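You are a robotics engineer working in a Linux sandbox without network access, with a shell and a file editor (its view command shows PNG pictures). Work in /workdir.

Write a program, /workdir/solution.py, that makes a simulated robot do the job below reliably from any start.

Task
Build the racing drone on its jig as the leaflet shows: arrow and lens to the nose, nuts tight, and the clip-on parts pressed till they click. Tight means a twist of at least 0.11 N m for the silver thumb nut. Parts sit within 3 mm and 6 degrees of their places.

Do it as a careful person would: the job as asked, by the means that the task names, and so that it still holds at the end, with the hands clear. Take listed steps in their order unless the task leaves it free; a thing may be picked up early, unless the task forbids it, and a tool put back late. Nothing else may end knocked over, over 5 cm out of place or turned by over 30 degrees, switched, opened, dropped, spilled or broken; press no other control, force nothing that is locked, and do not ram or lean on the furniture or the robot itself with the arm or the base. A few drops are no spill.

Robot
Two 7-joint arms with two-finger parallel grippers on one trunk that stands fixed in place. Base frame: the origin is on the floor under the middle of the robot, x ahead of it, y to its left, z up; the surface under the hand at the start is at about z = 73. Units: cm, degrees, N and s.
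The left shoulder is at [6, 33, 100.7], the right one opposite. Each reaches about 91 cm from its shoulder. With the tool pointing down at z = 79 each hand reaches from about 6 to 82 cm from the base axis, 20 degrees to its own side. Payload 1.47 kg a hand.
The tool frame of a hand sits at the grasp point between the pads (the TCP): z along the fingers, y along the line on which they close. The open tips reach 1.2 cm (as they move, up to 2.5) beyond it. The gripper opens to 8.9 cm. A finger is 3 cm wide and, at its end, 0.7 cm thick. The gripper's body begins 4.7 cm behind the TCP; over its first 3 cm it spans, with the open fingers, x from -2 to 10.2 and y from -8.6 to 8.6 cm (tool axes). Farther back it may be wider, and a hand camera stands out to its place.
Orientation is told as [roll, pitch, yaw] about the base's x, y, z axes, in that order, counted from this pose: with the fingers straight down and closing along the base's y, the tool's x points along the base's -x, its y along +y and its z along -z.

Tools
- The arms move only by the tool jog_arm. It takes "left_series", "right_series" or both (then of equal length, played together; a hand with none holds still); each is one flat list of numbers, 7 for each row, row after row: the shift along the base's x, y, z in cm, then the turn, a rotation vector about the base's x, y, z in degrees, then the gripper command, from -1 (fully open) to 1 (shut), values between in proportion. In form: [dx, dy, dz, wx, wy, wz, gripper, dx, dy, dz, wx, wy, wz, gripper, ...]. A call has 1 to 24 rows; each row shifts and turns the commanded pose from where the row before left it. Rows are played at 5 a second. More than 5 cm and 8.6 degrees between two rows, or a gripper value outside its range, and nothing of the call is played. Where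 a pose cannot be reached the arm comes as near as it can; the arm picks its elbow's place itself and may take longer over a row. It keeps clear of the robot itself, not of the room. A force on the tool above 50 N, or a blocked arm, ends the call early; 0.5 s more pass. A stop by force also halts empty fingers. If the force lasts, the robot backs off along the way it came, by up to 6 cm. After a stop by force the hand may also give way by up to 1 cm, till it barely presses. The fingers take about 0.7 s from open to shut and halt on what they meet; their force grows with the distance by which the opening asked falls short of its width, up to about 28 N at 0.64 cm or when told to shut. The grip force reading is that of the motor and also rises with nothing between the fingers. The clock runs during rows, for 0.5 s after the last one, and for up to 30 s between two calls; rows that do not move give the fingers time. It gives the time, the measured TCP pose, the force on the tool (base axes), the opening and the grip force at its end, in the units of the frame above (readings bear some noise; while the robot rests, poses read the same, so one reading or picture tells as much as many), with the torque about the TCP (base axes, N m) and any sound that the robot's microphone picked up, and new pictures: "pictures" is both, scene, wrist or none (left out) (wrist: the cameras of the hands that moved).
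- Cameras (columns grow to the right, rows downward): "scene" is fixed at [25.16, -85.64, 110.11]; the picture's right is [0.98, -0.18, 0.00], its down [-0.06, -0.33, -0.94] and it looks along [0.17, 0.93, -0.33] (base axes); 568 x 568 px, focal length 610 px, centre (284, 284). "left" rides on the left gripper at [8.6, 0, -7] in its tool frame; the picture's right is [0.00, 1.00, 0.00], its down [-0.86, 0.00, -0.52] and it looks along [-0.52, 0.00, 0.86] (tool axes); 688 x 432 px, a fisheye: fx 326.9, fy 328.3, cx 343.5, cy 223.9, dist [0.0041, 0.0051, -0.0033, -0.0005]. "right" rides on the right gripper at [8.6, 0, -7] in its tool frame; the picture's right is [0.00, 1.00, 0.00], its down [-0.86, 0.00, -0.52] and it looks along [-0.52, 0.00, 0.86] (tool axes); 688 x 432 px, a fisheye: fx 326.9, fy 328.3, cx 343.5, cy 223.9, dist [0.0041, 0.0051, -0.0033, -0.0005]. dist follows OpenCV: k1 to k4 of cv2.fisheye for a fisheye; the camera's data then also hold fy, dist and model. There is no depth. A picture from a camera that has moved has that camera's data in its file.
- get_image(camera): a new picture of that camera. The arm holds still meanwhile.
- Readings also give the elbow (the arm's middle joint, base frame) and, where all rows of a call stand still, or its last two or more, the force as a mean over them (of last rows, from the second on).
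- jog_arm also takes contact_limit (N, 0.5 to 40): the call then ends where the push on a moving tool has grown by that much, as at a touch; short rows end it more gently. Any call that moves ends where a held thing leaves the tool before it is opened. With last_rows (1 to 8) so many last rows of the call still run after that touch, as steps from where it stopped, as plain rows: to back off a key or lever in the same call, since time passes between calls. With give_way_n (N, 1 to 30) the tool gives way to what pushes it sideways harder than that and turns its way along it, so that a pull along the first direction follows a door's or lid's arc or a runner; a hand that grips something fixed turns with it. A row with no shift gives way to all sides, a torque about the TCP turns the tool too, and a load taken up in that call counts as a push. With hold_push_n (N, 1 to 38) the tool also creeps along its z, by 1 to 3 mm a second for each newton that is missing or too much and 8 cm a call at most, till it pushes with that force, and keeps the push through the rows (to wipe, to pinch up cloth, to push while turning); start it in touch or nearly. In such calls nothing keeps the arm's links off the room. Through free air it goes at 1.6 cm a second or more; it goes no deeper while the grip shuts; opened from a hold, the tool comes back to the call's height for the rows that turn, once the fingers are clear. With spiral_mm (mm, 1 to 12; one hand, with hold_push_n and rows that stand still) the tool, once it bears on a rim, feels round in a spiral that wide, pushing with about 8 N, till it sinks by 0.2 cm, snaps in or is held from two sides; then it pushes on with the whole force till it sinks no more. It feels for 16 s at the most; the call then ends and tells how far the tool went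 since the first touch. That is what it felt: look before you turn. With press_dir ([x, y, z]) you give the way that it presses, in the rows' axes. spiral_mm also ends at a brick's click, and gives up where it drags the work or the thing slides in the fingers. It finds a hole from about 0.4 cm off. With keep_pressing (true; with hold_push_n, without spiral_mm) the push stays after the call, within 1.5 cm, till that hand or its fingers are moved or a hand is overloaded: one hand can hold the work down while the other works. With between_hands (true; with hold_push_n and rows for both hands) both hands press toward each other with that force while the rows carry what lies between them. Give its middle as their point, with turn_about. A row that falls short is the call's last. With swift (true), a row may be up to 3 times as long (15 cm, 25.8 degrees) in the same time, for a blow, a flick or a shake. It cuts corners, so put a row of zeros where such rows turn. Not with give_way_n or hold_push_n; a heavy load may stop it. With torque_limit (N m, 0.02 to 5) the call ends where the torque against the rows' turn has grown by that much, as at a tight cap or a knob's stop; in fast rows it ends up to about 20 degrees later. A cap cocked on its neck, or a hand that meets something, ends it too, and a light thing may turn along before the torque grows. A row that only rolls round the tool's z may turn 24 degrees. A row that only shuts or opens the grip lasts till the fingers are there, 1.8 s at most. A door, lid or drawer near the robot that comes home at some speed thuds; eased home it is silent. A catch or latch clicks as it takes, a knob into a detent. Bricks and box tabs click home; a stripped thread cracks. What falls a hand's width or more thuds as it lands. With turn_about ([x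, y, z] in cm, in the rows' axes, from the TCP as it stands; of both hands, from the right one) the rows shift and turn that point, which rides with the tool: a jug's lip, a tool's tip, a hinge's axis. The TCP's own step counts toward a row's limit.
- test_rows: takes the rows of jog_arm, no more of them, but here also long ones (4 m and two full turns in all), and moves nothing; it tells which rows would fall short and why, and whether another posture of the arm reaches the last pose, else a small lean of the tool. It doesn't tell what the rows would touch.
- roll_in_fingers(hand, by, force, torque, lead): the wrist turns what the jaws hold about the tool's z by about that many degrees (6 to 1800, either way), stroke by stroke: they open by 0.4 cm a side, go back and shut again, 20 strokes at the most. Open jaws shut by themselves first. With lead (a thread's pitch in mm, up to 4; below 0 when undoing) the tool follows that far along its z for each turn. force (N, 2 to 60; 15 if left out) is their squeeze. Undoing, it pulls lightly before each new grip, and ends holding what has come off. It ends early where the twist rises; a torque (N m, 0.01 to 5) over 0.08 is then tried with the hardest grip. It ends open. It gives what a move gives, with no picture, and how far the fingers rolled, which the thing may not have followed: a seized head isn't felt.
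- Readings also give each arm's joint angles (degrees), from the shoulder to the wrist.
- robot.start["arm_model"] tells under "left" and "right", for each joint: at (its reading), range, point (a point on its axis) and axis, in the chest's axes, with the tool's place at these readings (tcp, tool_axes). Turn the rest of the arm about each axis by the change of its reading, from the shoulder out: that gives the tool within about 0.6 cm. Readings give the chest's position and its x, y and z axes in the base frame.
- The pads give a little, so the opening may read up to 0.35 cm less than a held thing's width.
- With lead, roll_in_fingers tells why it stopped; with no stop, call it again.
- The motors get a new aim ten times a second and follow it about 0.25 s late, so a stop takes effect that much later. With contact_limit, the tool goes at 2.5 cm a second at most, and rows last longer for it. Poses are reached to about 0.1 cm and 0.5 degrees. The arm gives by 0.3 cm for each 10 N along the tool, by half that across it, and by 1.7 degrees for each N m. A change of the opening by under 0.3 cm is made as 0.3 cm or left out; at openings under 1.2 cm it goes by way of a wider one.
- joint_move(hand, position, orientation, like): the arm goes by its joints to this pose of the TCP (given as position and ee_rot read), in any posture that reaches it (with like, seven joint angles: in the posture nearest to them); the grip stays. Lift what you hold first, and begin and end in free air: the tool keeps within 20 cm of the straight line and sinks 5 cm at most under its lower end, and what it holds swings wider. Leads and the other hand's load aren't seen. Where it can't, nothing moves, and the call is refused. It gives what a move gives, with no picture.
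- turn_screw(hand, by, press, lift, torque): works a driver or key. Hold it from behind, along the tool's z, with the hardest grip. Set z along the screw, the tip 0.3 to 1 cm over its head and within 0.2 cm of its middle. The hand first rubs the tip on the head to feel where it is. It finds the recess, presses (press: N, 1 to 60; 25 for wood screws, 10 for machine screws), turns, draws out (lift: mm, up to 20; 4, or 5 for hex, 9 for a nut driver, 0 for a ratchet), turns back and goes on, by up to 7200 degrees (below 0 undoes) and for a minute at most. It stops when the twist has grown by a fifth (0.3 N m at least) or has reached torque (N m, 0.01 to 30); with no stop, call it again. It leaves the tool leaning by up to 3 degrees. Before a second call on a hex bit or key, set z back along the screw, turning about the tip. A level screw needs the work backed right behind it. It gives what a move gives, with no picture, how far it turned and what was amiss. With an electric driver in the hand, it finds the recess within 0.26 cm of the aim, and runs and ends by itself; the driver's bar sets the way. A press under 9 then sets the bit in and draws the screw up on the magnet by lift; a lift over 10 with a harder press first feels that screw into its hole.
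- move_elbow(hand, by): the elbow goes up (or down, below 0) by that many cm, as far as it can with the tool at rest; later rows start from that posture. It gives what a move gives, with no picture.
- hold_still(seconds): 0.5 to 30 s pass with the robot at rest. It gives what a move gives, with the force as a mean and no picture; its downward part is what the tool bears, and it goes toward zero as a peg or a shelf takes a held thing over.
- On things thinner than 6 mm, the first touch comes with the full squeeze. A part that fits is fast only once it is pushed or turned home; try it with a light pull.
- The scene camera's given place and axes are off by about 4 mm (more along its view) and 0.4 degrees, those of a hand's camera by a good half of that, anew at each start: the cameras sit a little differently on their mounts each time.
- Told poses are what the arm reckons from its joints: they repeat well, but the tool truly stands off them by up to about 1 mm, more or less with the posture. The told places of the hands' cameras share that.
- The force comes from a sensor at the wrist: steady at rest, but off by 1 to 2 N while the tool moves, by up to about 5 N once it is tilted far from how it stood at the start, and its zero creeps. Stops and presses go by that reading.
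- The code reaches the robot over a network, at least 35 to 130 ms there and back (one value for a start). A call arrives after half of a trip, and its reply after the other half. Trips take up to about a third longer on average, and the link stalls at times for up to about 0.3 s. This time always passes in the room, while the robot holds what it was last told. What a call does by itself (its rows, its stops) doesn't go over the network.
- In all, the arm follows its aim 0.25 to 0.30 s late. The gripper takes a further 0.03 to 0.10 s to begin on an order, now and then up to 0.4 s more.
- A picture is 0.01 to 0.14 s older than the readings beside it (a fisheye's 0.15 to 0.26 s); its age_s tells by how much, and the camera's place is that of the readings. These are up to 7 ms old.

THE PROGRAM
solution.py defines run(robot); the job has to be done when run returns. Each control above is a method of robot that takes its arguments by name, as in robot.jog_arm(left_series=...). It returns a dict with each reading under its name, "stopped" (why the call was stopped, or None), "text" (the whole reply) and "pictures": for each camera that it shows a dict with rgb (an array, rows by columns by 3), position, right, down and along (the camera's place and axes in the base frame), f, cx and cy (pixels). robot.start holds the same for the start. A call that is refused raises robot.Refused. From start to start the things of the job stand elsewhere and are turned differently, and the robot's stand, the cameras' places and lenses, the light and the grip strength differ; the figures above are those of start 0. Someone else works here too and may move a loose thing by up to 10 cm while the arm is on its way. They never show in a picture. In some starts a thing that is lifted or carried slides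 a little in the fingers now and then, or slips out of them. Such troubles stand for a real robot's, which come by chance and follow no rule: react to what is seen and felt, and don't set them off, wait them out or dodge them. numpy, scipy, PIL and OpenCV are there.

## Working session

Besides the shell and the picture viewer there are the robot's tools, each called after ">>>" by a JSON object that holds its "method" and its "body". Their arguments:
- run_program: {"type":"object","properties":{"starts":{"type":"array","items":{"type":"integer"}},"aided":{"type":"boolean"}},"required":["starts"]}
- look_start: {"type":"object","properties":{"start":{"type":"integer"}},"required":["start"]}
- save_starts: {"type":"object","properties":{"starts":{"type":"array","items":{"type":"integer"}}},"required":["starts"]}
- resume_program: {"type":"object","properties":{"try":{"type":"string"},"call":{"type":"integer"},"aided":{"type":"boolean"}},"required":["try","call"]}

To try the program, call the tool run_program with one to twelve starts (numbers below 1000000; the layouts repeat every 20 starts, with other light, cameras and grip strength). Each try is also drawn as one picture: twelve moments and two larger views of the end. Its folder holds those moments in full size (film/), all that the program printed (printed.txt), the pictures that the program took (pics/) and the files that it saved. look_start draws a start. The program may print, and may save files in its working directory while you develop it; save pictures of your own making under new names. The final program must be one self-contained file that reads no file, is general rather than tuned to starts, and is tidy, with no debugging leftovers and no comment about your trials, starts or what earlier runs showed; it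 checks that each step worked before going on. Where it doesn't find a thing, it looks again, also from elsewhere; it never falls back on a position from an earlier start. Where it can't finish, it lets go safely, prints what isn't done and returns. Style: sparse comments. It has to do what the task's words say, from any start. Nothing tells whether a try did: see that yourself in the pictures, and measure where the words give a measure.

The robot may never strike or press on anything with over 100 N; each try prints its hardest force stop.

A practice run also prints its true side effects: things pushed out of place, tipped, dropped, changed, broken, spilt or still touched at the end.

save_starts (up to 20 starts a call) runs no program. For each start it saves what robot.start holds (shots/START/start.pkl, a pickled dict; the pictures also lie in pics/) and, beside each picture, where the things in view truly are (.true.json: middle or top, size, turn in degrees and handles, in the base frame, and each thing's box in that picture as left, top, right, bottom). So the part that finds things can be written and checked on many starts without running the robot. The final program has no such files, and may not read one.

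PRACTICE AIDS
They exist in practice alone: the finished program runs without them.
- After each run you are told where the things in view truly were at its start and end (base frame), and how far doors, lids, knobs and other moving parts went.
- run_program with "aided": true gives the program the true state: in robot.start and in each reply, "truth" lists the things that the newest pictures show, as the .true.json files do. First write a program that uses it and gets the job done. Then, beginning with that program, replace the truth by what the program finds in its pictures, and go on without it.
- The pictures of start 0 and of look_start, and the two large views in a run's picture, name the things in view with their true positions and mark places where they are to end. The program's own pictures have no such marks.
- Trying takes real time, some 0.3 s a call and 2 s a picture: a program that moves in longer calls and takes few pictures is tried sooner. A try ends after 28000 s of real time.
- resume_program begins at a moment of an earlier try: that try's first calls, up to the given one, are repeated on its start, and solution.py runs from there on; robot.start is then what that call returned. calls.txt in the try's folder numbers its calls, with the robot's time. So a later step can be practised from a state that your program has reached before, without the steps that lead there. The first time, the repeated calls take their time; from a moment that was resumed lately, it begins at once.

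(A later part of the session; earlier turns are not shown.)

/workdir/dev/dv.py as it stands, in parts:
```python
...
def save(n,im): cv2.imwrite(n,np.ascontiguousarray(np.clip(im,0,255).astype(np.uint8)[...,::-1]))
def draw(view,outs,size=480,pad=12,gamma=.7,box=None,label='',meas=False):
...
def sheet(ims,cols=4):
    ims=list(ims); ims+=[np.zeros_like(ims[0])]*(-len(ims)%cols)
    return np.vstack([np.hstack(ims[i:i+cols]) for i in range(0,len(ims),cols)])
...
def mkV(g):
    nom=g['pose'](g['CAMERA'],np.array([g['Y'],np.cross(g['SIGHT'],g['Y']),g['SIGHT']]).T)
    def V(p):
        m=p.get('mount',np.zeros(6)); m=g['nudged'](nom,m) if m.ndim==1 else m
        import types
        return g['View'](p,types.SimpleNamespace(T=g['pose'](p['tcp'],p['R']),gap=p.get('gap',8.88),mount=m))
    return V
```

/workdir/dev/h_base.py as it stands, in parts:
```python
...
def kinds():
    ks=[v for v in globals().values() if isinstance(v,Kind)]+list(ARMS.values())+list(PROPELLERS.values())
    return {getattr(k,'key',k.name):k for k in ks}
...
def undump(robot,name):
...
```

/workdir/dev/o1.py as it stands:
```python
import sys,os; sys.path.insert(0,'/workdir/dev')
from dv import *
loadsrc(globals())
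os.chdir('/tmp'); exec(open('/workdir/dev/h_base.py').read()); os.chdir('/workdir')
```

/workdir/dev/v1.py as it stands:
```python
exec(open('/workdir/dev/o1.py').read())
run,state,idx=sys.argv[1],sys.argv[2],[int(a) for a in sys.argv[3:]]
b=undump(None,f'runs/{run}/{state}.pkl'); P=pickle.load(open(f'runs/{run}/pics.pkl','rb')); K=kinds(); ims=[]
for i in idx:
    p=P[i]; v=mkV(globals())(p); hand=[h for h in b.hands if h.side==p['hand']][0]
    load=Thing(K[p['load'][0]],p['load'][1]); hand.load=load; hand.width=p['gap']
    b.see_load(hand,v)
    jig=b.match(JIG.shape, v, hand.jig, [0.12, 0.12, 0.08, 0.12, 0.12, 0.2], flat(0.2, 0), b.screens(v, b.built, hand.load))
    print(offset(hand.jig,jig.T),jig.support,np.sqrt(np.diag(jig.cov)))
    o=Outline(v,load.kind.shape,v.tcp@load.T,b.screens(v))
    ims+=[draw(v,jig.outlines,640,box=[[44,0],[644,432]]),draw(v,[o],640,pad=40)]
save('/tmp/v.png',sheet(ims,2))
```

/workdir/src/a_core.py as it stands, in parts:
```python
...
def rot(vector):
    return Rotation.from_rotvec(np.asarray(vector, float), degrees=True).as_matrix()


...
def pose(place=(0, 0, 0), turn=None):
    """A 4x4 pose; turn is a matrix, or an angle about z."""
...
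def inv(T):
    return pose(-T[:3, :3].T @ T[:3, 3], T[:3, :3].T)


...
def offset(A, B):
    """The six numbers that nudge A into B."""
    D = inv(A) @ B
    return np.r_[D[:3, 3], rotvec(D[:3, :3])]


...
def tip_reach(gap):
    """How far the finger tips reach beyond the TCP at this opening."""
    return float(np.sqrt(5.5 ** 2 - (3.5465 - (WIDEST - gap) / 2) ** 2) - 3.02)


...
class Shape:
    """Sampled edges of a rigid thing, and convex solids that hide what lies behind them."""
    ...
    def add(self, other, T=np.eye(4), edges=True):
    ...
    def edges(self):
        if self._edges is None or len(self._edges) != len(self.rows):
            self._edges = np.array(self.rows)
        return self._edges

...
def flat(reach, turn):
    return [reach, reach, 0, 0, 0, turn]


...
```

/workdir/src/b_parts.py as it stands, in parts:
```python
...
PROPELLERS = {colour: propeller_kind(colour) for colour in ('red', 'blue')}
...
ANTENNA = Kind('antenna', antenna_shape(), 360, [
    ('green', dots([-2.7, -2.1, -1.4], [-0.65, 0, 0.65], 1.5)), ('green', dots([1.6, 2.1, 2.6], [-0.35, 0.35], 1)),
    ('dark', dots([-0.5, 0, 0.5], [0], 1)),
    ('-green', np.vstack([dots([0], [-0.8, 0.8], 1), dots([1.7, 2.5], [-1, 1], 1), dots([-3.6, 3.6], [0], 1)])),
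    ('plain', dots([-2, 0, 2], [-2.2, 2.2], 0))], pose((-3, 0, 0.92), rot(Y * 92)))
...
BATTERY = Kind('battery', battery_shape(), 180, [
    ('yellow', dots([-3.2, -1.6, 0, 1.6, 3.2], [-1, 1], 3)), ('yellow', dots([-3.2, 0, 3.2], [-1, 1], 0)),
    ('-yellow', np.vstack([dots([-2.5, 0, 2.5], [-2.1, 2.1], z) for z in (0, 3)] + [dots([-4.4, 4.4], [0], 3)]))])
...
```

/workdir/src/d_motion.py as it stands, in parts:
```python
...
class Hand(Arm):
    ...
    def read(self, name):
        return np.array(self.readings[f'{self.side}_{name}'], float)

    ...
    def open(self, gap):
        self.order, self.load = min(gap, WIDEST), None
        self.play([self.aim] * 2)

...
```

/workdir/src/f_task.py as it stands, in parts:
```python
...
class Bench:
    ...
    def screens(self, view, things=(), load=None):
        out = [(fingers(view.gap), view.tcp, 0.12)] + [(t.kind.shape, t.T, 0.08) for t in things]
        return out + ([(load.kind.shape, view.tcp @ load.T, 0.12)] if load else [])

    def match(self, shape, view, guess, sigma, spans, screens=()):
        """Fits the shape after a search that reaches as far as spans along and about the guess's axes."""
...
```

```bash
cd /workdir && echo == 2; sed -n '/STATE s14/,$p' runs/017_start2/log.txt | grep '^#\|heard: \|went since' | cut -c1-200; echo == 4; sed -n '/STATE s14/,$p' runs/017_start4/log.txt | grep '^#\|went since' | grep -v "spot\|touch\|grip\|STATE"| cut -c1-200
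```

```text
== 2
# STATE s14.pkl call 360
# step battery left 0
# spot battery score 0.82 sup 0.86 [60.35 11.55 72.99] 99.2
# touch -0.09 [ 0.03 -0.06  0.09  0.1   0.1  -0.03]
# grip gap 2.88 [-0.    0.    0.03  0.1  -0.1  -0.03]
# load sup 0.76/128 [-0.04 -0.    0.    0.07 -0.22 -0.6 ] sup 0.80/128 [-0.19  0.01  0.15  0.12 -1.22  0.01]
# jig sup 0.82/373 [-0.04  0.02  0.01  0.02 -0.02  0.04]
# host sup 0.33/152 [-0.07  0.   -0.01 -0.01 -0.12 -0.9 ]
# aligned [-0.04 -0.05  0.89 -0.07  0.23  0.29]
# lowered [-0.12  0.03  0.45 -0.07  0.23  0.29] [-0.6  1.   0.5]
# load sup 0.76/128 [-0.   -0.    0.    0.07 -0.   -0.05] sup 0.72/128 [-0.01 -0.    0.01  0.16 -0.07 -0.02]
# jig sup 0.84/372 [-0.03  0.01  0.    0.01 -0.03  0.07]
# host sup 0.35/145 [-0.07  0.03 -0.   -0.03 -0.08 -0.29]
# aligned [ 0.02  0.04  0.83 -0.13  0.19  0.2 ]
# lowered [-0.03  0.08  0.45  0.27 -0.01  0.2 ] [-0.2  0.5  0.3]
    the left tool went since the first touch: [-0.13, 0.14, -0.26]
# felt [ 0.16 -0.1   0.2   0.17 -0.61  1.3 ] [0.  0.5 7.1]
# pressed 15 0 [ 0.08 -0.05  0.18  0.37 -0.31  0.8 ]
    heard: snap | {'stopped': None, 'clock': 1312.4, 'heard': 'snap'}
# pressed 24 1 [ 0.13 -0.04  0.07  0.17 -0.21  0.8 ]
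# check sup 0.63/161 [ 0.17 -0.05  0.06 -0.02 -0.07 -0.66]
# STATE s15.pkl call 385
# step blue propeller right 0
# spot blue propeller score 1.00 sup 0.41 [ 59.31 -33.98  72.99] 42.2
# grip gap 1.37 [-0.01 -0.    0.01 -0.01 -0.22  0.08]
# load sup 0.35/175 [-0.03 -0.29 -0.   -0.22 -0.08  0.93] sup 0.31/175 [ -0.22  -0.07   0.74  -0.05 -14.41   0.81]
# jig sup 0.81/251 [ 0.08 -0.01 -0.04 -0.01  0.01  0.08]
# host sup 0.59/196 [-0.07  0.01 -0.   -0.03  0.07  0.86]
# aligned [-0.02  0.05  1.49  0.09 -0.16  0.05]
# lowered [ 0.05  0.03  0.99  0.09 -0.16 -0.05] [ 0.1 -0.8  0.7]
# load sup 0.32/175 [-0.01 -0.01 -0.    0.04 -0.06 -0.05] sup 0.35/171 [-0.   -0.03 -0.07  0.04  1.26  0.05]
# jig sup 0.76/255 [ 0.07 -0.   -0.01 -0.01  0.03  0.08]
# host sup 0.63/199 [-0.06  0.02 -0.   -0.02  0.05  0.61]
# aligned [ 0.03  0.01  1.46 -0.16  0.05 -0.15]
# lowered [ 0.04 -0.03  0.96 -0.16  0.05 -0.15] [-0.4 -0.8  1.3]
    the right tool went since the first touch: [0.03, 0.16, -0.02]
# felt [ 0.29 -0.11  0.36  0.    0.54 -0.46] [ 0.2 -1.3  1.8]
# pressed 15 0 [ 0.31 -0.16  0.34  0.    0.54 -0.46]
# pressed 24 0 [ 0.34 -0.19  0.32 -0.17  0.63 -0.46]
    heard: snap | {'stopped': None, 'clock': 1364.3, 'heard': 'snap'}
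# pressed 33 1 [ 0.32 -0.17  0.21 -0.09  0.58 -0.56]
# check sup 0.35/301 [ 0.27 -0.01  0.01 -0.09 -0.17  1.32]
# STATE s16.pkl call 411
# step red propeller left 0
# spot red propeller score 0.99 sup 0.85 [52.79 40.19 72.98] 19.8
# grip gap 1.39 [-0.02 -0.02 -0.    0.05  0.09  0.11]
# load sup 0.85/229 [ 0.02  0.01  0.04  0.03 -0.09  0.18] sup 0.83/229 [-0.    0.01  0.07  0.04 -0.08  0.21]
# jig sup 0.80/315 [ 0.    0.07 -0.    0.   -0.03  0.09]
# host sup 0.65/204 [-0.1  -0.    0.   -0.04 -0.01  0.66]
# aligned [-0.01  0.03  1.55  0.03  0.12  0.03]
# lowered [ 0.05 -0.    0.41  0.03  0.12  0.03] [0.  0.3 0.6]
    the left tool went since the first touch: [0.11, -0.09, -0.04]
# felt [ 0.14 -0.03  0.39  0.19  0.6   0.23] [-1.3  1.4  1.6]
# pressed 15 0 [ 0.15 -0.04  0.37  0.28  0.55  0.23]
# pressed 24 0 [ 0.13 -0.05  0.3   0.28  0.55  0.23]
    heard: snap | {'stopped': None, 'clock': 1413.5, 'heard': 'snap'}
# pressed 33 1 [ 0.13 -0.03  0.14  0.51  0.76  0.24]
# check sup 0.80/315 [ 0.1  -0.07  0.22  0.03 -0.04 -0.98]
# STATE s17.pkl call 432
# step blue propeller right 0
# spot blue propeller score 0.91 sup 0.54 [ 42.78 -47.63  72.99] 3.3
# grip gap 1.39 [ 0.01  0.06 -0.04  0.04 -0.14  0.17]
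# load sup 0.35/237 [-0.01  0.19  0.   -0.23  0.01  2.02] sup 0.30/218 [-0.35  0.06  0.29 -0.27  5.09  0.37]
# jig sup 0.83/251 [-0.05  0.01 -0.01 -0.01 -0.02  0.04]
# host sup 0.64/182 [-0.04 -0.02  0.   -0.03 -0.01 -0.04]
# aligned [ 0.05 -0.04  1.5  -0.01 -0.04 -0.11]
# lowered [ 0.11 -0.02  0.78 -0.01 -0.04 -0.11] [-0.5  0.1  0.1]
    the right tool went since the first touch: [0.1, 0.16, -0.03]
# felt [ 0.25 -0.12  0.36 -0.21  0.64 -0.42] [-0.2 -0.9  1.5]
# pressed 15 0 [ 0.26 -0.15  0.34 -0.21  0.64 -0.42]
# pressed 24 0 [ 0.26 -0.16  0.31 -0.3   0.69 -0.42]
    heard: snap | {'stopped': None, 'clock': 1463.5, 'heard': 'snap'}
# pressed 33 1 [ 0.24 -0.13  0.19 -0.26  0.55 -0.51]
# check sup 0.40/312 [ 0.11 -0.16  0.1  -0.24 -0.27  1.98]
# STATE s18.pkl call 456
# step red propeller left 0
# spot red propeller score 0.94 sup 0.85 [34.58 50.97 72.98] 5.4
# grip gap 1.39 [-0.01 -0.02 -0.05 -0.27 -0.07 -0.11]
# load sup 0.88/232 [ 0.01  0.01  0.03  0.15 -0.55  0.13] sup 0.88/232 [-0.01  0.01  0.04  0.17 -0.66  0.14]
# jig sup 0.86/188 [-0.   -0.    0.03 -0.01 -0.02 -0.02]
# host sup 0.58/240 [-0.1   0.06 -0.01  0.01  0.13 -0.09]
# aligned [ 0.02  0.02  1.53 -0.07 -0.04  0.12]
# lowered [ 0.04 -0.01  0.45 -0.07 -0.04  0.12] [-0.1  0.2  0.8]
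    the left tool went since the first touch: [-0.2, -0.01, 0.01]
# felt [ 0.04 -0.14  0.47  1.04 -0.92 -0.58] [ 0.7 -0.1  0.9]
# load sup 0.81/212 [ 0.01  0.    0.03  0.31 -0.69 -0.39] sup 0.88/213 [-0.    0.    0.03  0.22 -2.02 -0.5 ]
# jig sup 0.82/191 [-0.01 -0.04  0.04 -0.01 -0.02  0.01]
# host sup 0.52/231 [-0.05  0.13 -0.    0.02  0.12  0.37]
# aligned [-0.05 -0.05  1.46  0.22  0.02  0.02]
# lowered [0.01 0.02 0.4  0.22 0.02 0.02] [0.  0.2 1.3]
    the left tool went since the first touch: [0.09, -0.03, 0.03]
# felt [ 0.11  0.07  0.42 -0.5  -0.03  0.51] [0.1 1.1 0.8]
# load sup 0.88/212 [-0.02 -0.    0.01  0.19 -0.12 -0.8 ] sup 0.89/212 [-0.02 -0.    0.02  0.27 -0.12 -0.75]
# jig sup 0.78/193 [ 0.01 -0.03  0.01 -0.01 -0.02  0.01]
# host sup 0.58/236 [-0.11  0.13 -0.    0.03  0.09  0.  ]
# aligned [ 0.   -0.03  1.45 -0.21 -0.12  0.19]
# lowered [ 0.05  0.01  0.42 -0.21 -0.12  0.19] [0.  0.3 1.4]
    the left tool went since the first touch: [-0.18, 0.06, 0.03]
# felt [ 0.   -0.09  0.45  0.98 -1.06  0.27] [1.1 0.2 0.5]
# load sup 0.77/212 [ 0.09  0.01  0.02  0.12 -0.44 -0.15] sup 0.87/215 [-0.01  0.    0.12 -0.02 -1.17 -0.21]
# jig sup 0.82/193 [-0.   -0.02  0.02 -0.02 -0.02  0.02]
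# host sup 0.56/232 [-0.07  0.13 -0.    0.02  0.11  0.51]
# aligned [-0.03 -0.04  1.48  0.02  0.04 -0.03]
# lowered [ 0.01 -0.02  0.41  0.02  0.04 -0.03] [0.2 0.4 1. ]
    the left tool went since the first touch: [0.02, 0.2, 0.03]
# felt [-0.09  0.08  0.44  0.69 -1.17  0.23] [-0.2 -0.2  1.2]
# TROUBLE the red propeller won't go on
== 4
# fetch battery left 32 [67.86 26.28 73.  ] [52.4 27.2 73. ] 0.0
# REFUSED joint_move it found no way there; nothing moved
# step battery left 0
# load sup 0.75/125 [-0.   -0.   -0.   -0.08 -0.12  1.01] sup 0.72/128 [-0.26 -0.01  0.25 -0.14 -2.   -0.01]
# jig sup 0.86/364 [ 0.01 -0.05  0.    0.01  0.01  0.06]
# host sup 0.61/136 [ 0.09 -0.02  0.   -0.04  0.06  0.06]
# aligned [-0.06 -0.04  0.89 -0.11  0.29 -0.18]
# lowered [ 0.01 -0.05  0.21 -0.11  0.19 -0.18] [ 0.7 -0.1  0.1]
# pressed 15 0 [ 0.08 -0.09  0.19 -0.11  0.19 -0.28]
# pressed 24 1 [ 0.04 -0.08  0.09 -0.11  0.19 -0.38]
# check sup 0.62/158 [ 0.02 -0.09  0.04 -0.07  0.25  0.34]
# step blue propeller right 0
# load sup 0.38/231 [-0.08  0.07 -0.01 -0.22  0.1   2.42] sup 0.32/232 [ 0.04  0.02  0.1  -0.13 -1.53 -0.06]
# jig sup 0.76/161 [ 0.05 -0.01  0.06 -0.02 -0.02  0.13]
# host sup 0.64/256 [-0.01  0.   -0.   -0.07  0.12  1.28]
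# aligned [0.04 0.03 1.47 0.18 0.21 0.17]
# lowered [0.02 0.07 0.39 0.28 0.22 0.17] [-0.4 -0.2 -0.2]
# felt [ 0.18  0.08  0.37 -0.75  0.98 -1.23] [0.3 0.  0.6]
# pressed 15 0 [ 0.09 -0.02  0.36 -0.85  1.08 -1.23]
# pressed 24 1 [ 0.08  0.02  0.17 -0.85  1.18 -1.33]
# check sup 0.38/318 [ 0.17  0.05  0.02  0.12 -0.07  1.15]
# step red propeller left 0
# load sup 0.65/179 [-0.02  0.    0.02 -0.14  0.06 -0.2 ] sup 0.74/181 [-0.08  0.    0.09 -0.02 -0.2  -0.08]
# jig sup 0.81/215 [-0.06 -0.03  0.02 -0.    0.02  0.03]
# host sup 0.33/182 [-0.04  0.02  0.    0.   -0.02  0.32]
# aligned [-0.03 -0.02  1.5   0.04 -0.03 -0.16]
# lowered [ 0.02 -0.01  0.43  0.04  0.07 -0.16] [ 0.3 -0.1  1.2]
# felt [-0.02 -0.04  0.39 -0.27 -1.23 -0.26] [0.2 0.1 1.1]
# pressed 15 0 [ 0.13 -0.12  0.39 -0.27 -1.33 -0.26]
# pressed 24 0 [ 0.14 -0.14  0.34 -0.17 -1.43 -0.26]
# pressed 33 1 [ 0.12 -0.12  0.19 -0.17 -1.33 -0.26]
# check sup 0.71/320 [ 0.06 -0.02  0.22  0.27  0.27 -1.01]
# step blue propeller right 10
# load sup 0.35/185 [-0.04  0.09 -0.   -0.11  0.01  0.49] sup 0.35/184 [-0.3   0.04  0.05  0.    3.22  0.18]
# jig sup 0.92/112 [-0.01  0.    0.   -0.01  0.01  0.01]
# host sup 0.43/102 [-0.02  0.08  0.   -0.05 -0.03  1.42]
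# aligned [ 0.03  0.04  1.54 -0.17 -0.13 -0.2 ]
# lowered [-0.   -0.05  0.41 -0.17 -0.13 -0.2 ] [-0.1  0.1  1.3]
# felt [ 0.02 -0.12  0.41 -1.67  0.17 -0.95] [-0.4 -0.1  0.8]
# load sup 0.33/184 [-0.06 -0.05 -0.01  0.05 -0.02 -0.52] sup 0.32/187 [-0.21 -0.05  0.03  0.04  0.71  1.06]
# jig sup 0.96/118 [-0.02 -0.   -0.01  0.    0.01 -0.06]
# host sup 0.39/102 [-0.04  0.07  0.   -0.01 -0.04  0.78]
# aligned [ 0.   -0.01  1.45 -0.04 -0.06  0.03]
# lowered [ 0.05 -0.05  0.42 -0.04 -0.15  0.05] [-1.   0.9  0.6]
# felt [ 0.1  -0.05  0.43 -1.65 -0.34 -0.41] [-0.9  0.7  0.4]
# load sup 0.32/183 [ 0.    0.    0.   -0.04 -0.   -0.43] sup 0.35/185 [-0.17 -0.03  0.18  0.15  1.79 -0.13]
# jig sup 0.97/116 [-0.03 -0.05 -0.01 -0.    0.    0.03]
# host sup 0.57/104 [-0.07  0.03  0.   -0.05 -0.07  1.47]
# aligned [-0.   -0.06  1.5  -0.02 -0.08 -0.32]
# lowered [-0.01 -0.08  0.41 -0.02 -0.08 -0.32] [-0.4  0.2  0.7]
# felt [ 0.02 -0.    0.4  -1.72 -0.14 -0.8 ] [-0.5  0.3  1. ]
# load sup 0.34/182 [-0.   -0.02  0.   -0.01  0.02 -0.41] sup 0.35/184 [-0.17 -0.    0.05 -0.12  1.56  0.99]
# jig sup 0.96/115 [-0.05  0.    0.   -0.    0.   -0.01]
# host sup 0.49/97 [-0.07  0.07  0.   -0.03 -0.06  1.13]
# aligned [-0.01 -0.05  1.52  0.05 -0.08 -0.02]
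# lowered [ 0.01 -0.11  0.39 -0.05 -0.08 -0.12] [-1.   1.   0.6]
# felt [ 0.07 -0.03  0.4  -1.45 -0.25  0.02] [-0.4  1.7  0.7]
# pressed 15 0 [ 0.07 -0.19  0.36 -1.95 -0.23 -0.08]
# pressed 24 1 [ 0.1  -0.19  0.26 -2.15 -0.23 -0.08]
# check sup 0.42/329 [ 0.12 -0.03  0.11  0.21 -0.2   0.63]
# step red propeller left 0
# load sup 0.72/175 [-0.01 -0.01  0.02  0.17 -0.12 -0.21] sup 0.77/178 [-0.04 -0.    0.06  0.02 -1.52 -0.55]
# jig sup 0.78/188 [ 0.05 -0.06  0.01 -0.01 -0.01  0.  ]
# host sup 0.52/223 [-0.06  0.08  0.    0.02 -0.02  0.59]
# aligned [-0.    0.01  1.54  0.23  0.08 -0.01]
# lowered [-0.   -0.05  0.42  0.23  0.08 -0.01] [ 0.3 -0.2  0.8]
# felt [-0.14 -0.01  0.39 -0.86 -1.37 -0.41] [0.2 0.  2. ]
# pressed 15 0 [-0.09 -0.1   0.37 -0.91 -1.46 -0.51]
# pressed 24 0 [-0.07 -0.13  0.32 -0.88 -1.59 -0.41]
# pressed 33 1 [-0.04 -0.14  0.17 -0.74 -1.56 -0.41]
# check sup 0.73/299 [-0.12 -0.02  0.2  -0.16  0.09 -1.31]
```

```bash
cd /workdir && sed -n '/STATE s14/,$p' runs/017_start3/log.txt | grep -v '^  refine' | cut -c1-200 | head -42; grep -n "^35[89]\|^36[67]\|^37[56]" runs/017_start3/log.txt | cut -c1-200; python dev/v1.py 017_start3 s14 66 67
```

```text
# STATE s14.pkl call 343
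# step battery right 0
344 right jog_arm {'right_series': 2} -> [40.57  0.98 88.33] [  0.6   2.9 130.9] F[ 1.  -0.2  0.4] M[0.   0.16 0.02] gap 8.88 
345 right joint_move {} -> [ 46.93 -16.98  88.22] [   0.1    0.  -178.7] F[ 1.1 -0.2  0.2] M[0.   0.16 0.02] gap 8.88 
346 pic 65
# spot battery score 0.64 sup 0.64 [ 46.83 -16.91  72.97] 1.6
347 right jog_arm {'right_series': 5} -> [ 46.81 -16.93  79.61] [   0.     0.  -178.4] F[ 1.  -0.4  0.2] M[0.03 0.16 0.02] gap 3.89 
348 right jog_arm {'right_series': 14, 'contact_limit': 3} -> [ 46.86 -16.87  75.43] [   0.     0.  -178.4] F[ 1.2 -0.4  0.7] M[0.04 0.18 0.02] gap 3.89 stopped in row 12 (right hand): TOUCH
# touch 0.03 [ 0.03 -0.04 -0.03  0.    0.   -0.03]
349 right jog_arm {'right_series': 2} -> [ 46.85 -16.9   76.98] [   0.     0.1 -178.4] F[ 1.  -0.3  0.4] M[0.02 0.15 0.02] gap 3.89 
350 right jog_arm {'right_series': 2} -> [ 46.85 -16.89  76.97] [   0.     0.  -178.4] F[1.3 0.1 0.5] M[-0.02  0.19  0.02] gap 2.89 
# grip gap 2.89 [-0.03 -0.01 -0.03 -0.    0.1  -0.03]
351 right jog_arm {'right_series': 13} -> [43.42 -1.92 84.99] [  -0.1    0.  -179.9] F[ 0.6 -0.3 -1.1] M[0.   0.11 0.01] gap 2.89 
352 pic 66
# load sup 0.62/129 [-0.08 -0.06 -0.    0.11 -0.28 -0.36] sup 0.75/129 [-0.36 -0.    0.29  0.09 -2.29 -0.04]
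# jig sup 0.87/366 [ 0.03  0.03  0.01  0.01 -0.   -0.22]
# host sup 0.54/138 [-0.09  0.05  0.   -0.05 -0.1   0.37]
353 right jog_arm {'right_series': 3} -> [43.55 -1.92 83.84] [   0.     2.4 -179.6] F[ 1.  -0.2 -0.9] M[0.   0.15 0.02] gap 2.89 
# aligned [-0.02 -0.01  0.91  0.14  0.1   0.2 ]
354 right jog_arm {'right_series': 9, 'contact_limit': 5} -> [43.61 -1.88 82.88] [   0.     2.4 -179.6] F[ 0.6 -0.7  0.7] M[0.01 0.12 0.02] gap 2.89 stopped in row 9 (right hand): TOUCH
# lowered [ 0.04  0.03 -0.05  0.14  0.1   0.2 ] [ 0.6 -0.7  0.7]
355 right jog_arm {'right_series': 12, 'hold_push_n': 15, 'press_dir': [0, 0, -1]} -> [43.64 -1.85 82.83] [   0.     3.2 -179.5] F[-2.4 -3.7 12.5] M[-0.1  -0.13  0.08] gap 2.89 
# pressed 15 0 [ 0.13  0.06 -0.1   0.15 -0.7   0.3 ]
356 right jog_arm {'right_series': 12, 'hold_push_n': 24, 'press_dir': [0, 0, -1]} -> [43.65 -1.84 82.83] [   0.     3.1 -179.5] F[-6.4 -7.1 22.6] M[-0.16  0.    0.07] gap 2.89 
# pressed 24 0 [ 0.13  0.07 -0.1   0.15 -0.6   0.3 ]
357 right jog_arm {'right_series': 12, 'hold_push_n': 33, 'press_dir': [0, 0, -1]} -> [43.68 -1.81 82.84] [   0.     2.9 -179.6] F[-10.3 -10.6  32.6] M[-0.27  0.28  0.06] gap 2.89 
# pressed 33 0 [ 0.15  0.1  -0.09  0.14 -0.4   0.2 ]
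358 right jog_arm {'right_series': 2} -> [43.69 -1.82 82.84] [   0.     2.9 -179.6] F[-0.9 -2.7 11.7] M[-0.13  0.29  0.04] gap 2.89 
359 right jog_arm {'right_series': 3} -> [43.41 -1.99 84.68] [  0.4   2.2 179.9] F[ 0.9 -0.2 -1. ] M[-0.01  0.13  0.02] gap 2.89 
360 pic 67
# load sup 0.70/129 [-0.01  0.   -0.   -0.03  0.29  0.09] sup 0.71/129 [ 0.    0.   -0.02 -0.07  0.42  0.07]
# jig sup 0.82/364 [ 0.02  0.02 -0.01  0.01  0.01  0.09]
# host sup 0.29/139 [ 0.06  0.11 -0.   -0.06  0.1   0.81]
361 right jog_arm {'right_series': 3} -> [43.79 -1.84 83.8 ] [   0.2    1.8 -179.1] F[ 0.8 -0.5 -1. ] M[0.04 0.11 0.02] gap 2.89 
# aligned [-0.   -0.03  0.9  -0.06  0.22 -0.16]
362 right jog_arm {'right_series': 9, 'contact_limit': 5} -> [43.82 -1.83 82.9 ] [   0.2    1.8 -179.1] F[ 0.  -0.8  0.8] M[0.02 0.07 0.04] gap 2.89 stopped in row 9 (right hand): TOUCH
# lowered [ 0.03 -0.02  0.   -0.06  0.22 -0.16] [ 0.  -0.8  0.8]
363 right jog_arm {'right_series': 12, 'hold_push_n': 15, 'press_dir': [0, 0, -1]} -> [43.88 -1.82 82.84] [   0.1    2.7 -179.1] F[-4.8 -6.1 13.5] M[-0.13 -0.19  0.02] gap 2.89 
# pressed 15 0 [ 0.16  0.   -0.06  0.04 -0.68 -0.15]
364 right jog_arm {'right_series': 12, 'hold_push_n': 24, 'press_dir': [0, 0, -1]} -> [43.92 -1.82 82.82] [   0.     2.5 -179.1] F[-7.6 -8.7 21.3] M[-0.19  0.05 -0.01] gap 2.89 
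# pressed 24 0 [ 0.18  0.01 -0.08  0.14 -0.48 -0.15]
365 right jog_arm {'right_series': 12, 'hold_push_n': 33, 'press_dir': [0, 0, -1]} -> [43.92 -1.82 82.81] [   0.1    2.3 -179.1] F[-10.8 -11.5  31.1] M[-0.29  0.28 -0.02] gap 2.89 
593:358 right jog_arm {'right_series': 2} -> [43.69 -1.82 82.84] [   0.     2.9 -179.6] F[-0.9 -2.7 11.7] M[-0.13  0.29  0.04] gap 2.89 
594:359 right jog_arm {'right_series': 3} -> [43.41 -1.99 84.68] [  0.4   2.2 179.9] F[ 0.9 -0.2 -1. ] M[-0.01  0.13  0.02] gap 2.89 
609:366 right jog_arm {'right_series': 2} -> [43.92 -1.84 82.81] [   0.1    2.3 -178.8] F[-2.9 -4.6 12. ] M[-0.15  0.04 -0.06] gap 2.89 
610:367 right jog_arm {'right_series': 3} -> [43.62 -1.74 84.66] [   0.     1.7 -178.9] F[ 0.9 -0.3 -1.1] M[0.02 0.13 0.02] gap 2.89 
626:375 right jog_arm {'right_series': 2} -> [43.92 -1.91 82.82] [   0.     2.5 -179.7] F[-2.  -3.  14.1] M[-0.13  0.34  0.06] gap 2.89 
627:376 right jog_arm {'right_series': 3} -> [43.71 -2.08 84.49] [ -0.1   2.  179.8] F[ 1.  -0.1 -0.9] M[-0.01  0.16  0.02] gap 2.89 
[ 0.03  0.03  0.01  0.01 -0.   -0.22] 0.8659279333404993 [0.01 0.01 0.03 0.1  0.11 0.06]
[ 0.02  0.02 -0.01  0.01  0.01  0.09] 0.823946630993717 [0.01 0.01 0.03 0.1  0.11 0.07]
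```

View /tmp/v.png

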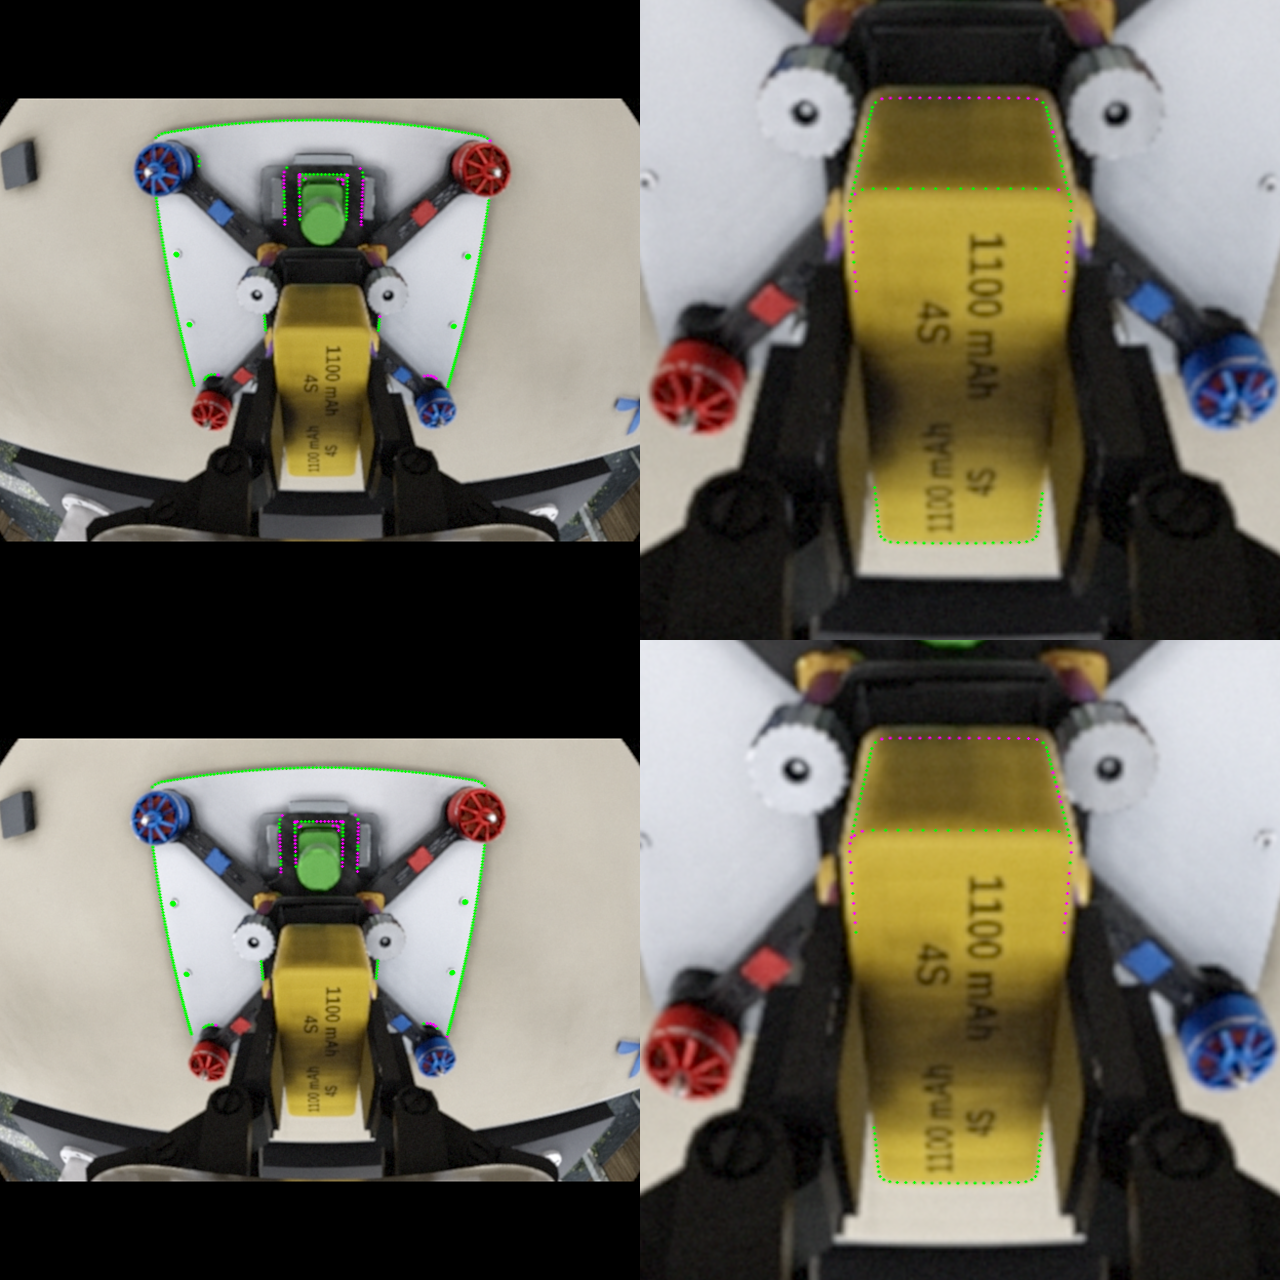

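```bash
cd /workdir && cat > dev/st.py <<'E'
import sys,re,glob,collections
import numpy as np
np.set_printoptions(precision=2,suppress=True,linewidth=200)
D=collections.defaultdict(list)
for f in [f for a in sys.argv[1:] for f in sorted(glob.glob(f'/workdir/runs/{a}_*/log.txt'))]:
    name=None
    for l in open(f):
        if l.startswith('# step'): name=' '.join(l.split()[2:-2]); cur=dict(low=[],chk=None,load=None); D[name].append(cur)
        vec=[np.array(x.split(),float) for x in re.findall(r'\[([^\]]*)\]',l)] if l.startswith('#') and name and l.split()[1] in('lowered','check','load') else None
        if l.startswith('# lowered'): cur['low'].append(round(vec[0][2],2))
        if l.startswith('# check'): cur['chk']=np.r_[float(l.split()[3].split('/')[0]),vec[0]]
        if l.startswith('# load') and cur['load'] is None: cur['load']=np.r_[[float(x) for x in re.findall(r'sup ([\d.]+)',l)][:2],vec[0],vec[1]]
for k,v in D.items():
    print(k,' '.join('/'.join(map(str,c['low'])) for c in v))
    c=np.array([c['chk'] for c in v if c['chk'] is not None]); L=np.array([c['load'] for c in v if c['load'] is not None])
    if len(c): print('   chk sup %.2f..%.2f'%(c[:,0].min(),c[:,0].max()),'mean',c[:,1:].mean(0),'maxdev',np.abs(c[:,1:]-c[:,1:].mean(0)).max(0))
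    if len(L): print('   near sup %.2f..%.2f'%(L[:,0].min(),L[:,0].max()),'gain %.2f'%(L[:,1]-L[:,0]).max(),'mean',L[:,2:8].mean(0),'max',np.abs(L[:,2:8]).max(0),'wide',L[:,[8,10,12]].mean(0),L[:,[8,10,12]].std(0))
E
python dev/st.py 017; grep -n "pic" runs/017_start2/log.txt | tail -16 | tr '\n' ' '
```

```text
blue arm -0.03 0.03 -0.01  0.0 0.03 -0.01 0.01 -0.01
   chk sup 0.55..0.68 mean [-0.02 -0.01 -0.09  0.1   0.46 -0.06] maxdev [0.17 0.07 0.12 0.25 0.44 0.37]
   near sup 0.72..0.83 gain 0.03 mean [-0.07  0.    0.   -0.    0.14  0.21] max [0.18 0.03 0.02 0.02 0.27 0.8 ] wide [-0.09  0.03  0.09] [0.07 0.06 0.36]
red arm -0.03 0.01 0.02 -0.03 0.0 -0.01 0.03 0.02
   chk sup 0.54..0.62 mean [-0.02  0.   -0.1  -0.    0.4   0.07] maxdev [0.1  0.07 0.04 0.23 0.19 0.26]
   near sup 0.68..0.82 gain 0.04 mean [-0.06 -0.02  0.01  0.01  0.23 -0.13] max [0.1  0.06 0.02 0.03 0.4  0.96] wide [-0.09  0.05  0.09] [0.05 0.04 0.28]
clamp plate 0.02 -0.0 0.01 0.02
   chk sup 0.47..0.71 mean [ 0.03 -0.03  0.05 -0.36 -0.14  0.1 ] maxdev [0.05 0.01 0.06 0.47 0.19 0.06]
   near sup 0.76..0.87 gain 0.02 mean [-0.03 -0.02  0.05 -0.05  0.28  0.17] max [0.06 0.06 0.06 0.13 0.57 0.34] wide [-0.07  0.08  0.28] [0.03 0.02 0.19]
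speed board 0.08 0.05 0.05 0.07
   chk sup 0.22..0.35 mean [ 0.02 -0.05  0.02 -0.06 -0.09  0.53] maxdev [0.03 0.26 0.06 0.11 0.11 0.48]
   near sup 0.40..0.59 gain 0.09 mean [ 0.02 -0.01  0.01 -0.    0.1  -0.11] max [0.1  0.04 0.01 0.05 0.23 0.27] wide [-0.04  0.12  0.9 ] [0.1  0.08 0.28]
flight board 0.04 0.08 -0.07 0.04
   chk sup 0.59..0.75 mean [-0.04  0.03  0.01  0.1  -0.07  0.12] maxdev [0.09 0.09 0.07 0.17 0.28 0.49]
   near sup 0.65..0.79 gain 0.10 mean [-0.05  0.01  0.02 -0.07  0.54  0.35] max [0.18 0.02 0.04 0.09 0.7  0.59] wide [-0.12  0.1   0.7 ] [0.09 0.02 0.15]
antenna 0.45/0.45/0.42/0.78 0.37 0.14 0.39/0.36
   chk sup 0.71..0.74 mean [ 0.01 -0.02 -0.01  0.   -0.13  0.29] maxdev [0.04 0.02 0.03 0.05 0.12 0.33]
   near sup 0.77..0.85 gain 0.07 mean [-0.07  0.01  0.   -0.04 -0.15  0.25] max [0.12 0.03 0.01 0.13 0.19 0.74] wide [ 0.    0.   -2.36] [0.06 0.07 0.58]
camera pod 0.16 0.14 0.18
   chk sup 0.35..0.60 mean [-0.03  0.02  0.03  0.01  0.03 -0.51] maxdev [0.01 0.02 0.04 0.09 0.05 1.2 ]
   near sup 0.66..0.88 gain 0.06 mean [-0.02  0.02  0.   -0.05  0.06  0.01] max [0.03 0.06 0.01 0.09 0.19 0.25] wide [-0.05  0.03  0.17] [0.04 0.03 0.47]
deck 0.01 -0.02 0.01
   chk sup 0.43..0.46 mean [-0.06 -0.03  0.01  0.13  0.39  0.2 ] maxdev [0.1  0.08 0.15 0.24 1.04 0.08]
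   near sup 0.66..0.76 gain 0.08 mean [-0.11  0.    0.05  0.09  0.07  0.26] max [0.14 0.01 0.08 0.16 0.13 0.3 ] wide [-0.12  0.06  0.02] [0.04 0.03 0.14]
nut 0.53 0.51 0.48 0.57 0.55 0.73 0.53 0.66 0.59 0.51 0.66 0.51
   chk sup 0.71..0.93 mean [ 0.    0.01 -0.01 -0.01 -0.03  0.03] maxdev [0.13 0.16 0.11 0.32 0.33 0.31]
   near sup 0.64..0.93 gain 0.17 mean [-0.02  0.01  0.    0.    0.12 -0.02] max [0.08 0.06 0.01 0.05 0.3  0.07] wide [-0.02  0.01  1.82] [0.11 0.12 0.91]
battery 0.45/0.45 -0.05/0.0/-0.06/-0.09 0.21
   chk sup 0.62..0.63 mean [ 0.1  -0.07  0.05 -0.05  0.09 -0.16] maxdev [0.08 0.02 0.01 0.03 0.16 0.5 ]
   near sup 0.62..0.76 gain 0.13 mean [-0.04 -0.02  0.    0.03 -0.21  0.02] max [0.08 0.06 0.   0.11 0.28 1.01] wide [-0.27  0.23 -1.84] [0.07 0.06 0.45]
blue propeller 0.99/0.96 0.78 0.39 0.41/0.42/0.41/0.39
   chk sup 0.35..0.42 mean [ 0.17 -0.04  0.06  0.   -0.18  1.27] maxdev [0.1  0.12 0.05 0.24 0.11 0.71]
   near sup 0.35..0.38 gain 0.00 mean [-0.04  0.02 -0.   -0.2   0.01  1.47] max [0.08 0.29 0.01 0.23 0.1  2.42] wide [-0.21  0.3  -1.91] [0.15 0.27 7.61]
red propeller 0.41 0.45/0.4/0.42/0.41 0.43 0.42
   chk sup 0.71..0.80 mean [ 0.01 -0.04  0.21  0.05  0.11 -1.1 ] maxdev [0.13 0.03 0.01 0.22 0.16 0.21]
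   near sup 0.65..0.88 gain 0.09 mean [-0.    0.    0.03  0.05 -0.18 -0.03] max [0.02 0.01 0.04 0.17 0.55 0.21] wide [-0.03  0.07 -0.61] [0.03 0.02 0.57]
645:385 pic 77 652:389 pic 78 660:395 pic 79 670:400 pic 80 692:411 pic 81 699:415 pic 82 707:421 pic 83 729:432 pic 84 736:436 pic 85 745:443 pic 86 769:456 pic 87 776:460 pic 88 784:466 pic 89 799:474 pic 90 813:481 pic 91 827:488 pic 92 
```

```bash
cd /workdir && cat > dev/m1.py <<'E'
exec(open('/workdir/dev/o1.py').read())
K=kinds(); V=mkV(globals()); ims=[]
def first(run,name):
    P=pickle.load(open(f'runs/{run}/pics.pkl','rb')); out=[]; prev=None
    for i,p in enumerate(P):
        l=p['load'] and p['load'][0]
        if l==name and prev!=name: out.append(p)
        prev=l
    return out
b=undump(None,'runs/017_start4/s1.pkl')
def test(shape,p,T):
    v=V(p); middle=pose((0,0,tip_reach(p['gap'])-.5)); s=Shape().add(shape,inv(middle)@T); g=v.tcp@middle; sc=b.screens(v)
    near=b.match(s,v,g,[0.12, 0.1, 0.04, 0.5, 0.6, 1.5], flat(0.3, 1.5),sc); wide=b.match(s,v,g,[0.6, 0.1, 0.6, 0.7, 8, 1.5], [1.0, 0, 1.0, 0, 12, 0],sc)
    print('%.2f'%near.support,offset(g,near.T),'%.2f'%wide.support,offset(g,wide.T),'swell %.2f'%near.swell); return v,near
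if __name__=='__main__':
  for s in (1,2,3,4):
    for p in first(f'017_start{s}','antenna'):
        if p['gap']<1.6: test(ANTENNA.shape,p,p['load'][1]@inv(ANTENNA.lies)@pose((-3,0,0.89),rot(Y*90)))
  for s in (2,3,4):
    for p in first(f'017_start{s}','battery')[-1:]:
        v,f=test(BATTERY.shape,p,p['load'][1]); ims.append(draw(v,f.outlines,420,pad=20))
  def mir(shape):
    s=Shape(); e=shape.edges.copy(); e[:,[1,4,7,10]]*=-1; s.rows=list(e); s.solids=[(n*[1,-1,1],l,c*[1,-1,1]) for n,l,c in shape.solids]; return s
  for s in (2,4):
    for p in first(f'017_start{s}','blue propeller'):
        v,f=test(mir(PROPELLERS['blue'].shape),p,p['load'][1]); ims.append(draw(v,f.outlines,420,pad=20))
  save('/tmp/v.png',sheet(ims[:6],3))
E
python dev/m1.py
```

```text
0.87 [-0.05  0.02 -0.   -0.01 -0.07  0.24] 0.87 [-0.05  0.02  0.   -0.02 -0.23  0.23] swell -0.08
0.87 [-0.09  0.02 -0.01 -0.11 -0.13  0.8 ] 0.87 [-0.05  0.02 -0.04 -0.17 -0.72  0.75] swell 0.08
0.80 [-0.06  0.01  0.01 -0.09 -0.15  0.47] 0.83 [-0.13  0.01  0.11 -0.17  0.13  0.36] swell -0.27
0.81 [-0.13 -0.03 -0.    0.04 -0.16 -0.25] 0.84 [-0.17 -0.03  0.11  0.07 -1.15 -0.08] swell -0.27
0.76 [-0.04 -0.    0.    0.07 -0.22 -0.6 ] 0.82 [-0.22  0.01  0.18  0.06 -1.46  0.1 ] swell -0.07
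0.62 [-0.08 -0.06 -0.    0.11 -0.28 -0.36] 0.75 [-0.36 -0.    0.29  0.09 -2.28 -0.05] swell -0.06
0.75 [-0.   -0.   -0.   -0.08 -0.12  1.01] 0.70 [-0.26 -0.01  0.25 -0.13 -2.02  0.  ] swell 0.01
0.75 [-0.04 -0.01 -0.01 -0.   -0.02  0.88] 0.72 [-0.18 -0.01  0.13 -0.16  0.43  0.72] swell -0.04
0.83 [-0.02  0.02 -0.01 -0.08  0.2   1.95] 0.82 [-0.01  0.02 -0.01 -0.11  0.25  1.93] swell 0.00
0.85 [-0.05 -0.02 -0.01  0.14  0.03  2.13] 0.86 [-0.05 -0.02 -0.02  0.2   0.08  2.15] swell 0.04
0.82 [-0.22  0.05 -0.01 -0.43  0.13  2.31] 0.82 [-0.26  0.04  0.01 -0.5   1.45  2.05] swell -0.06
```

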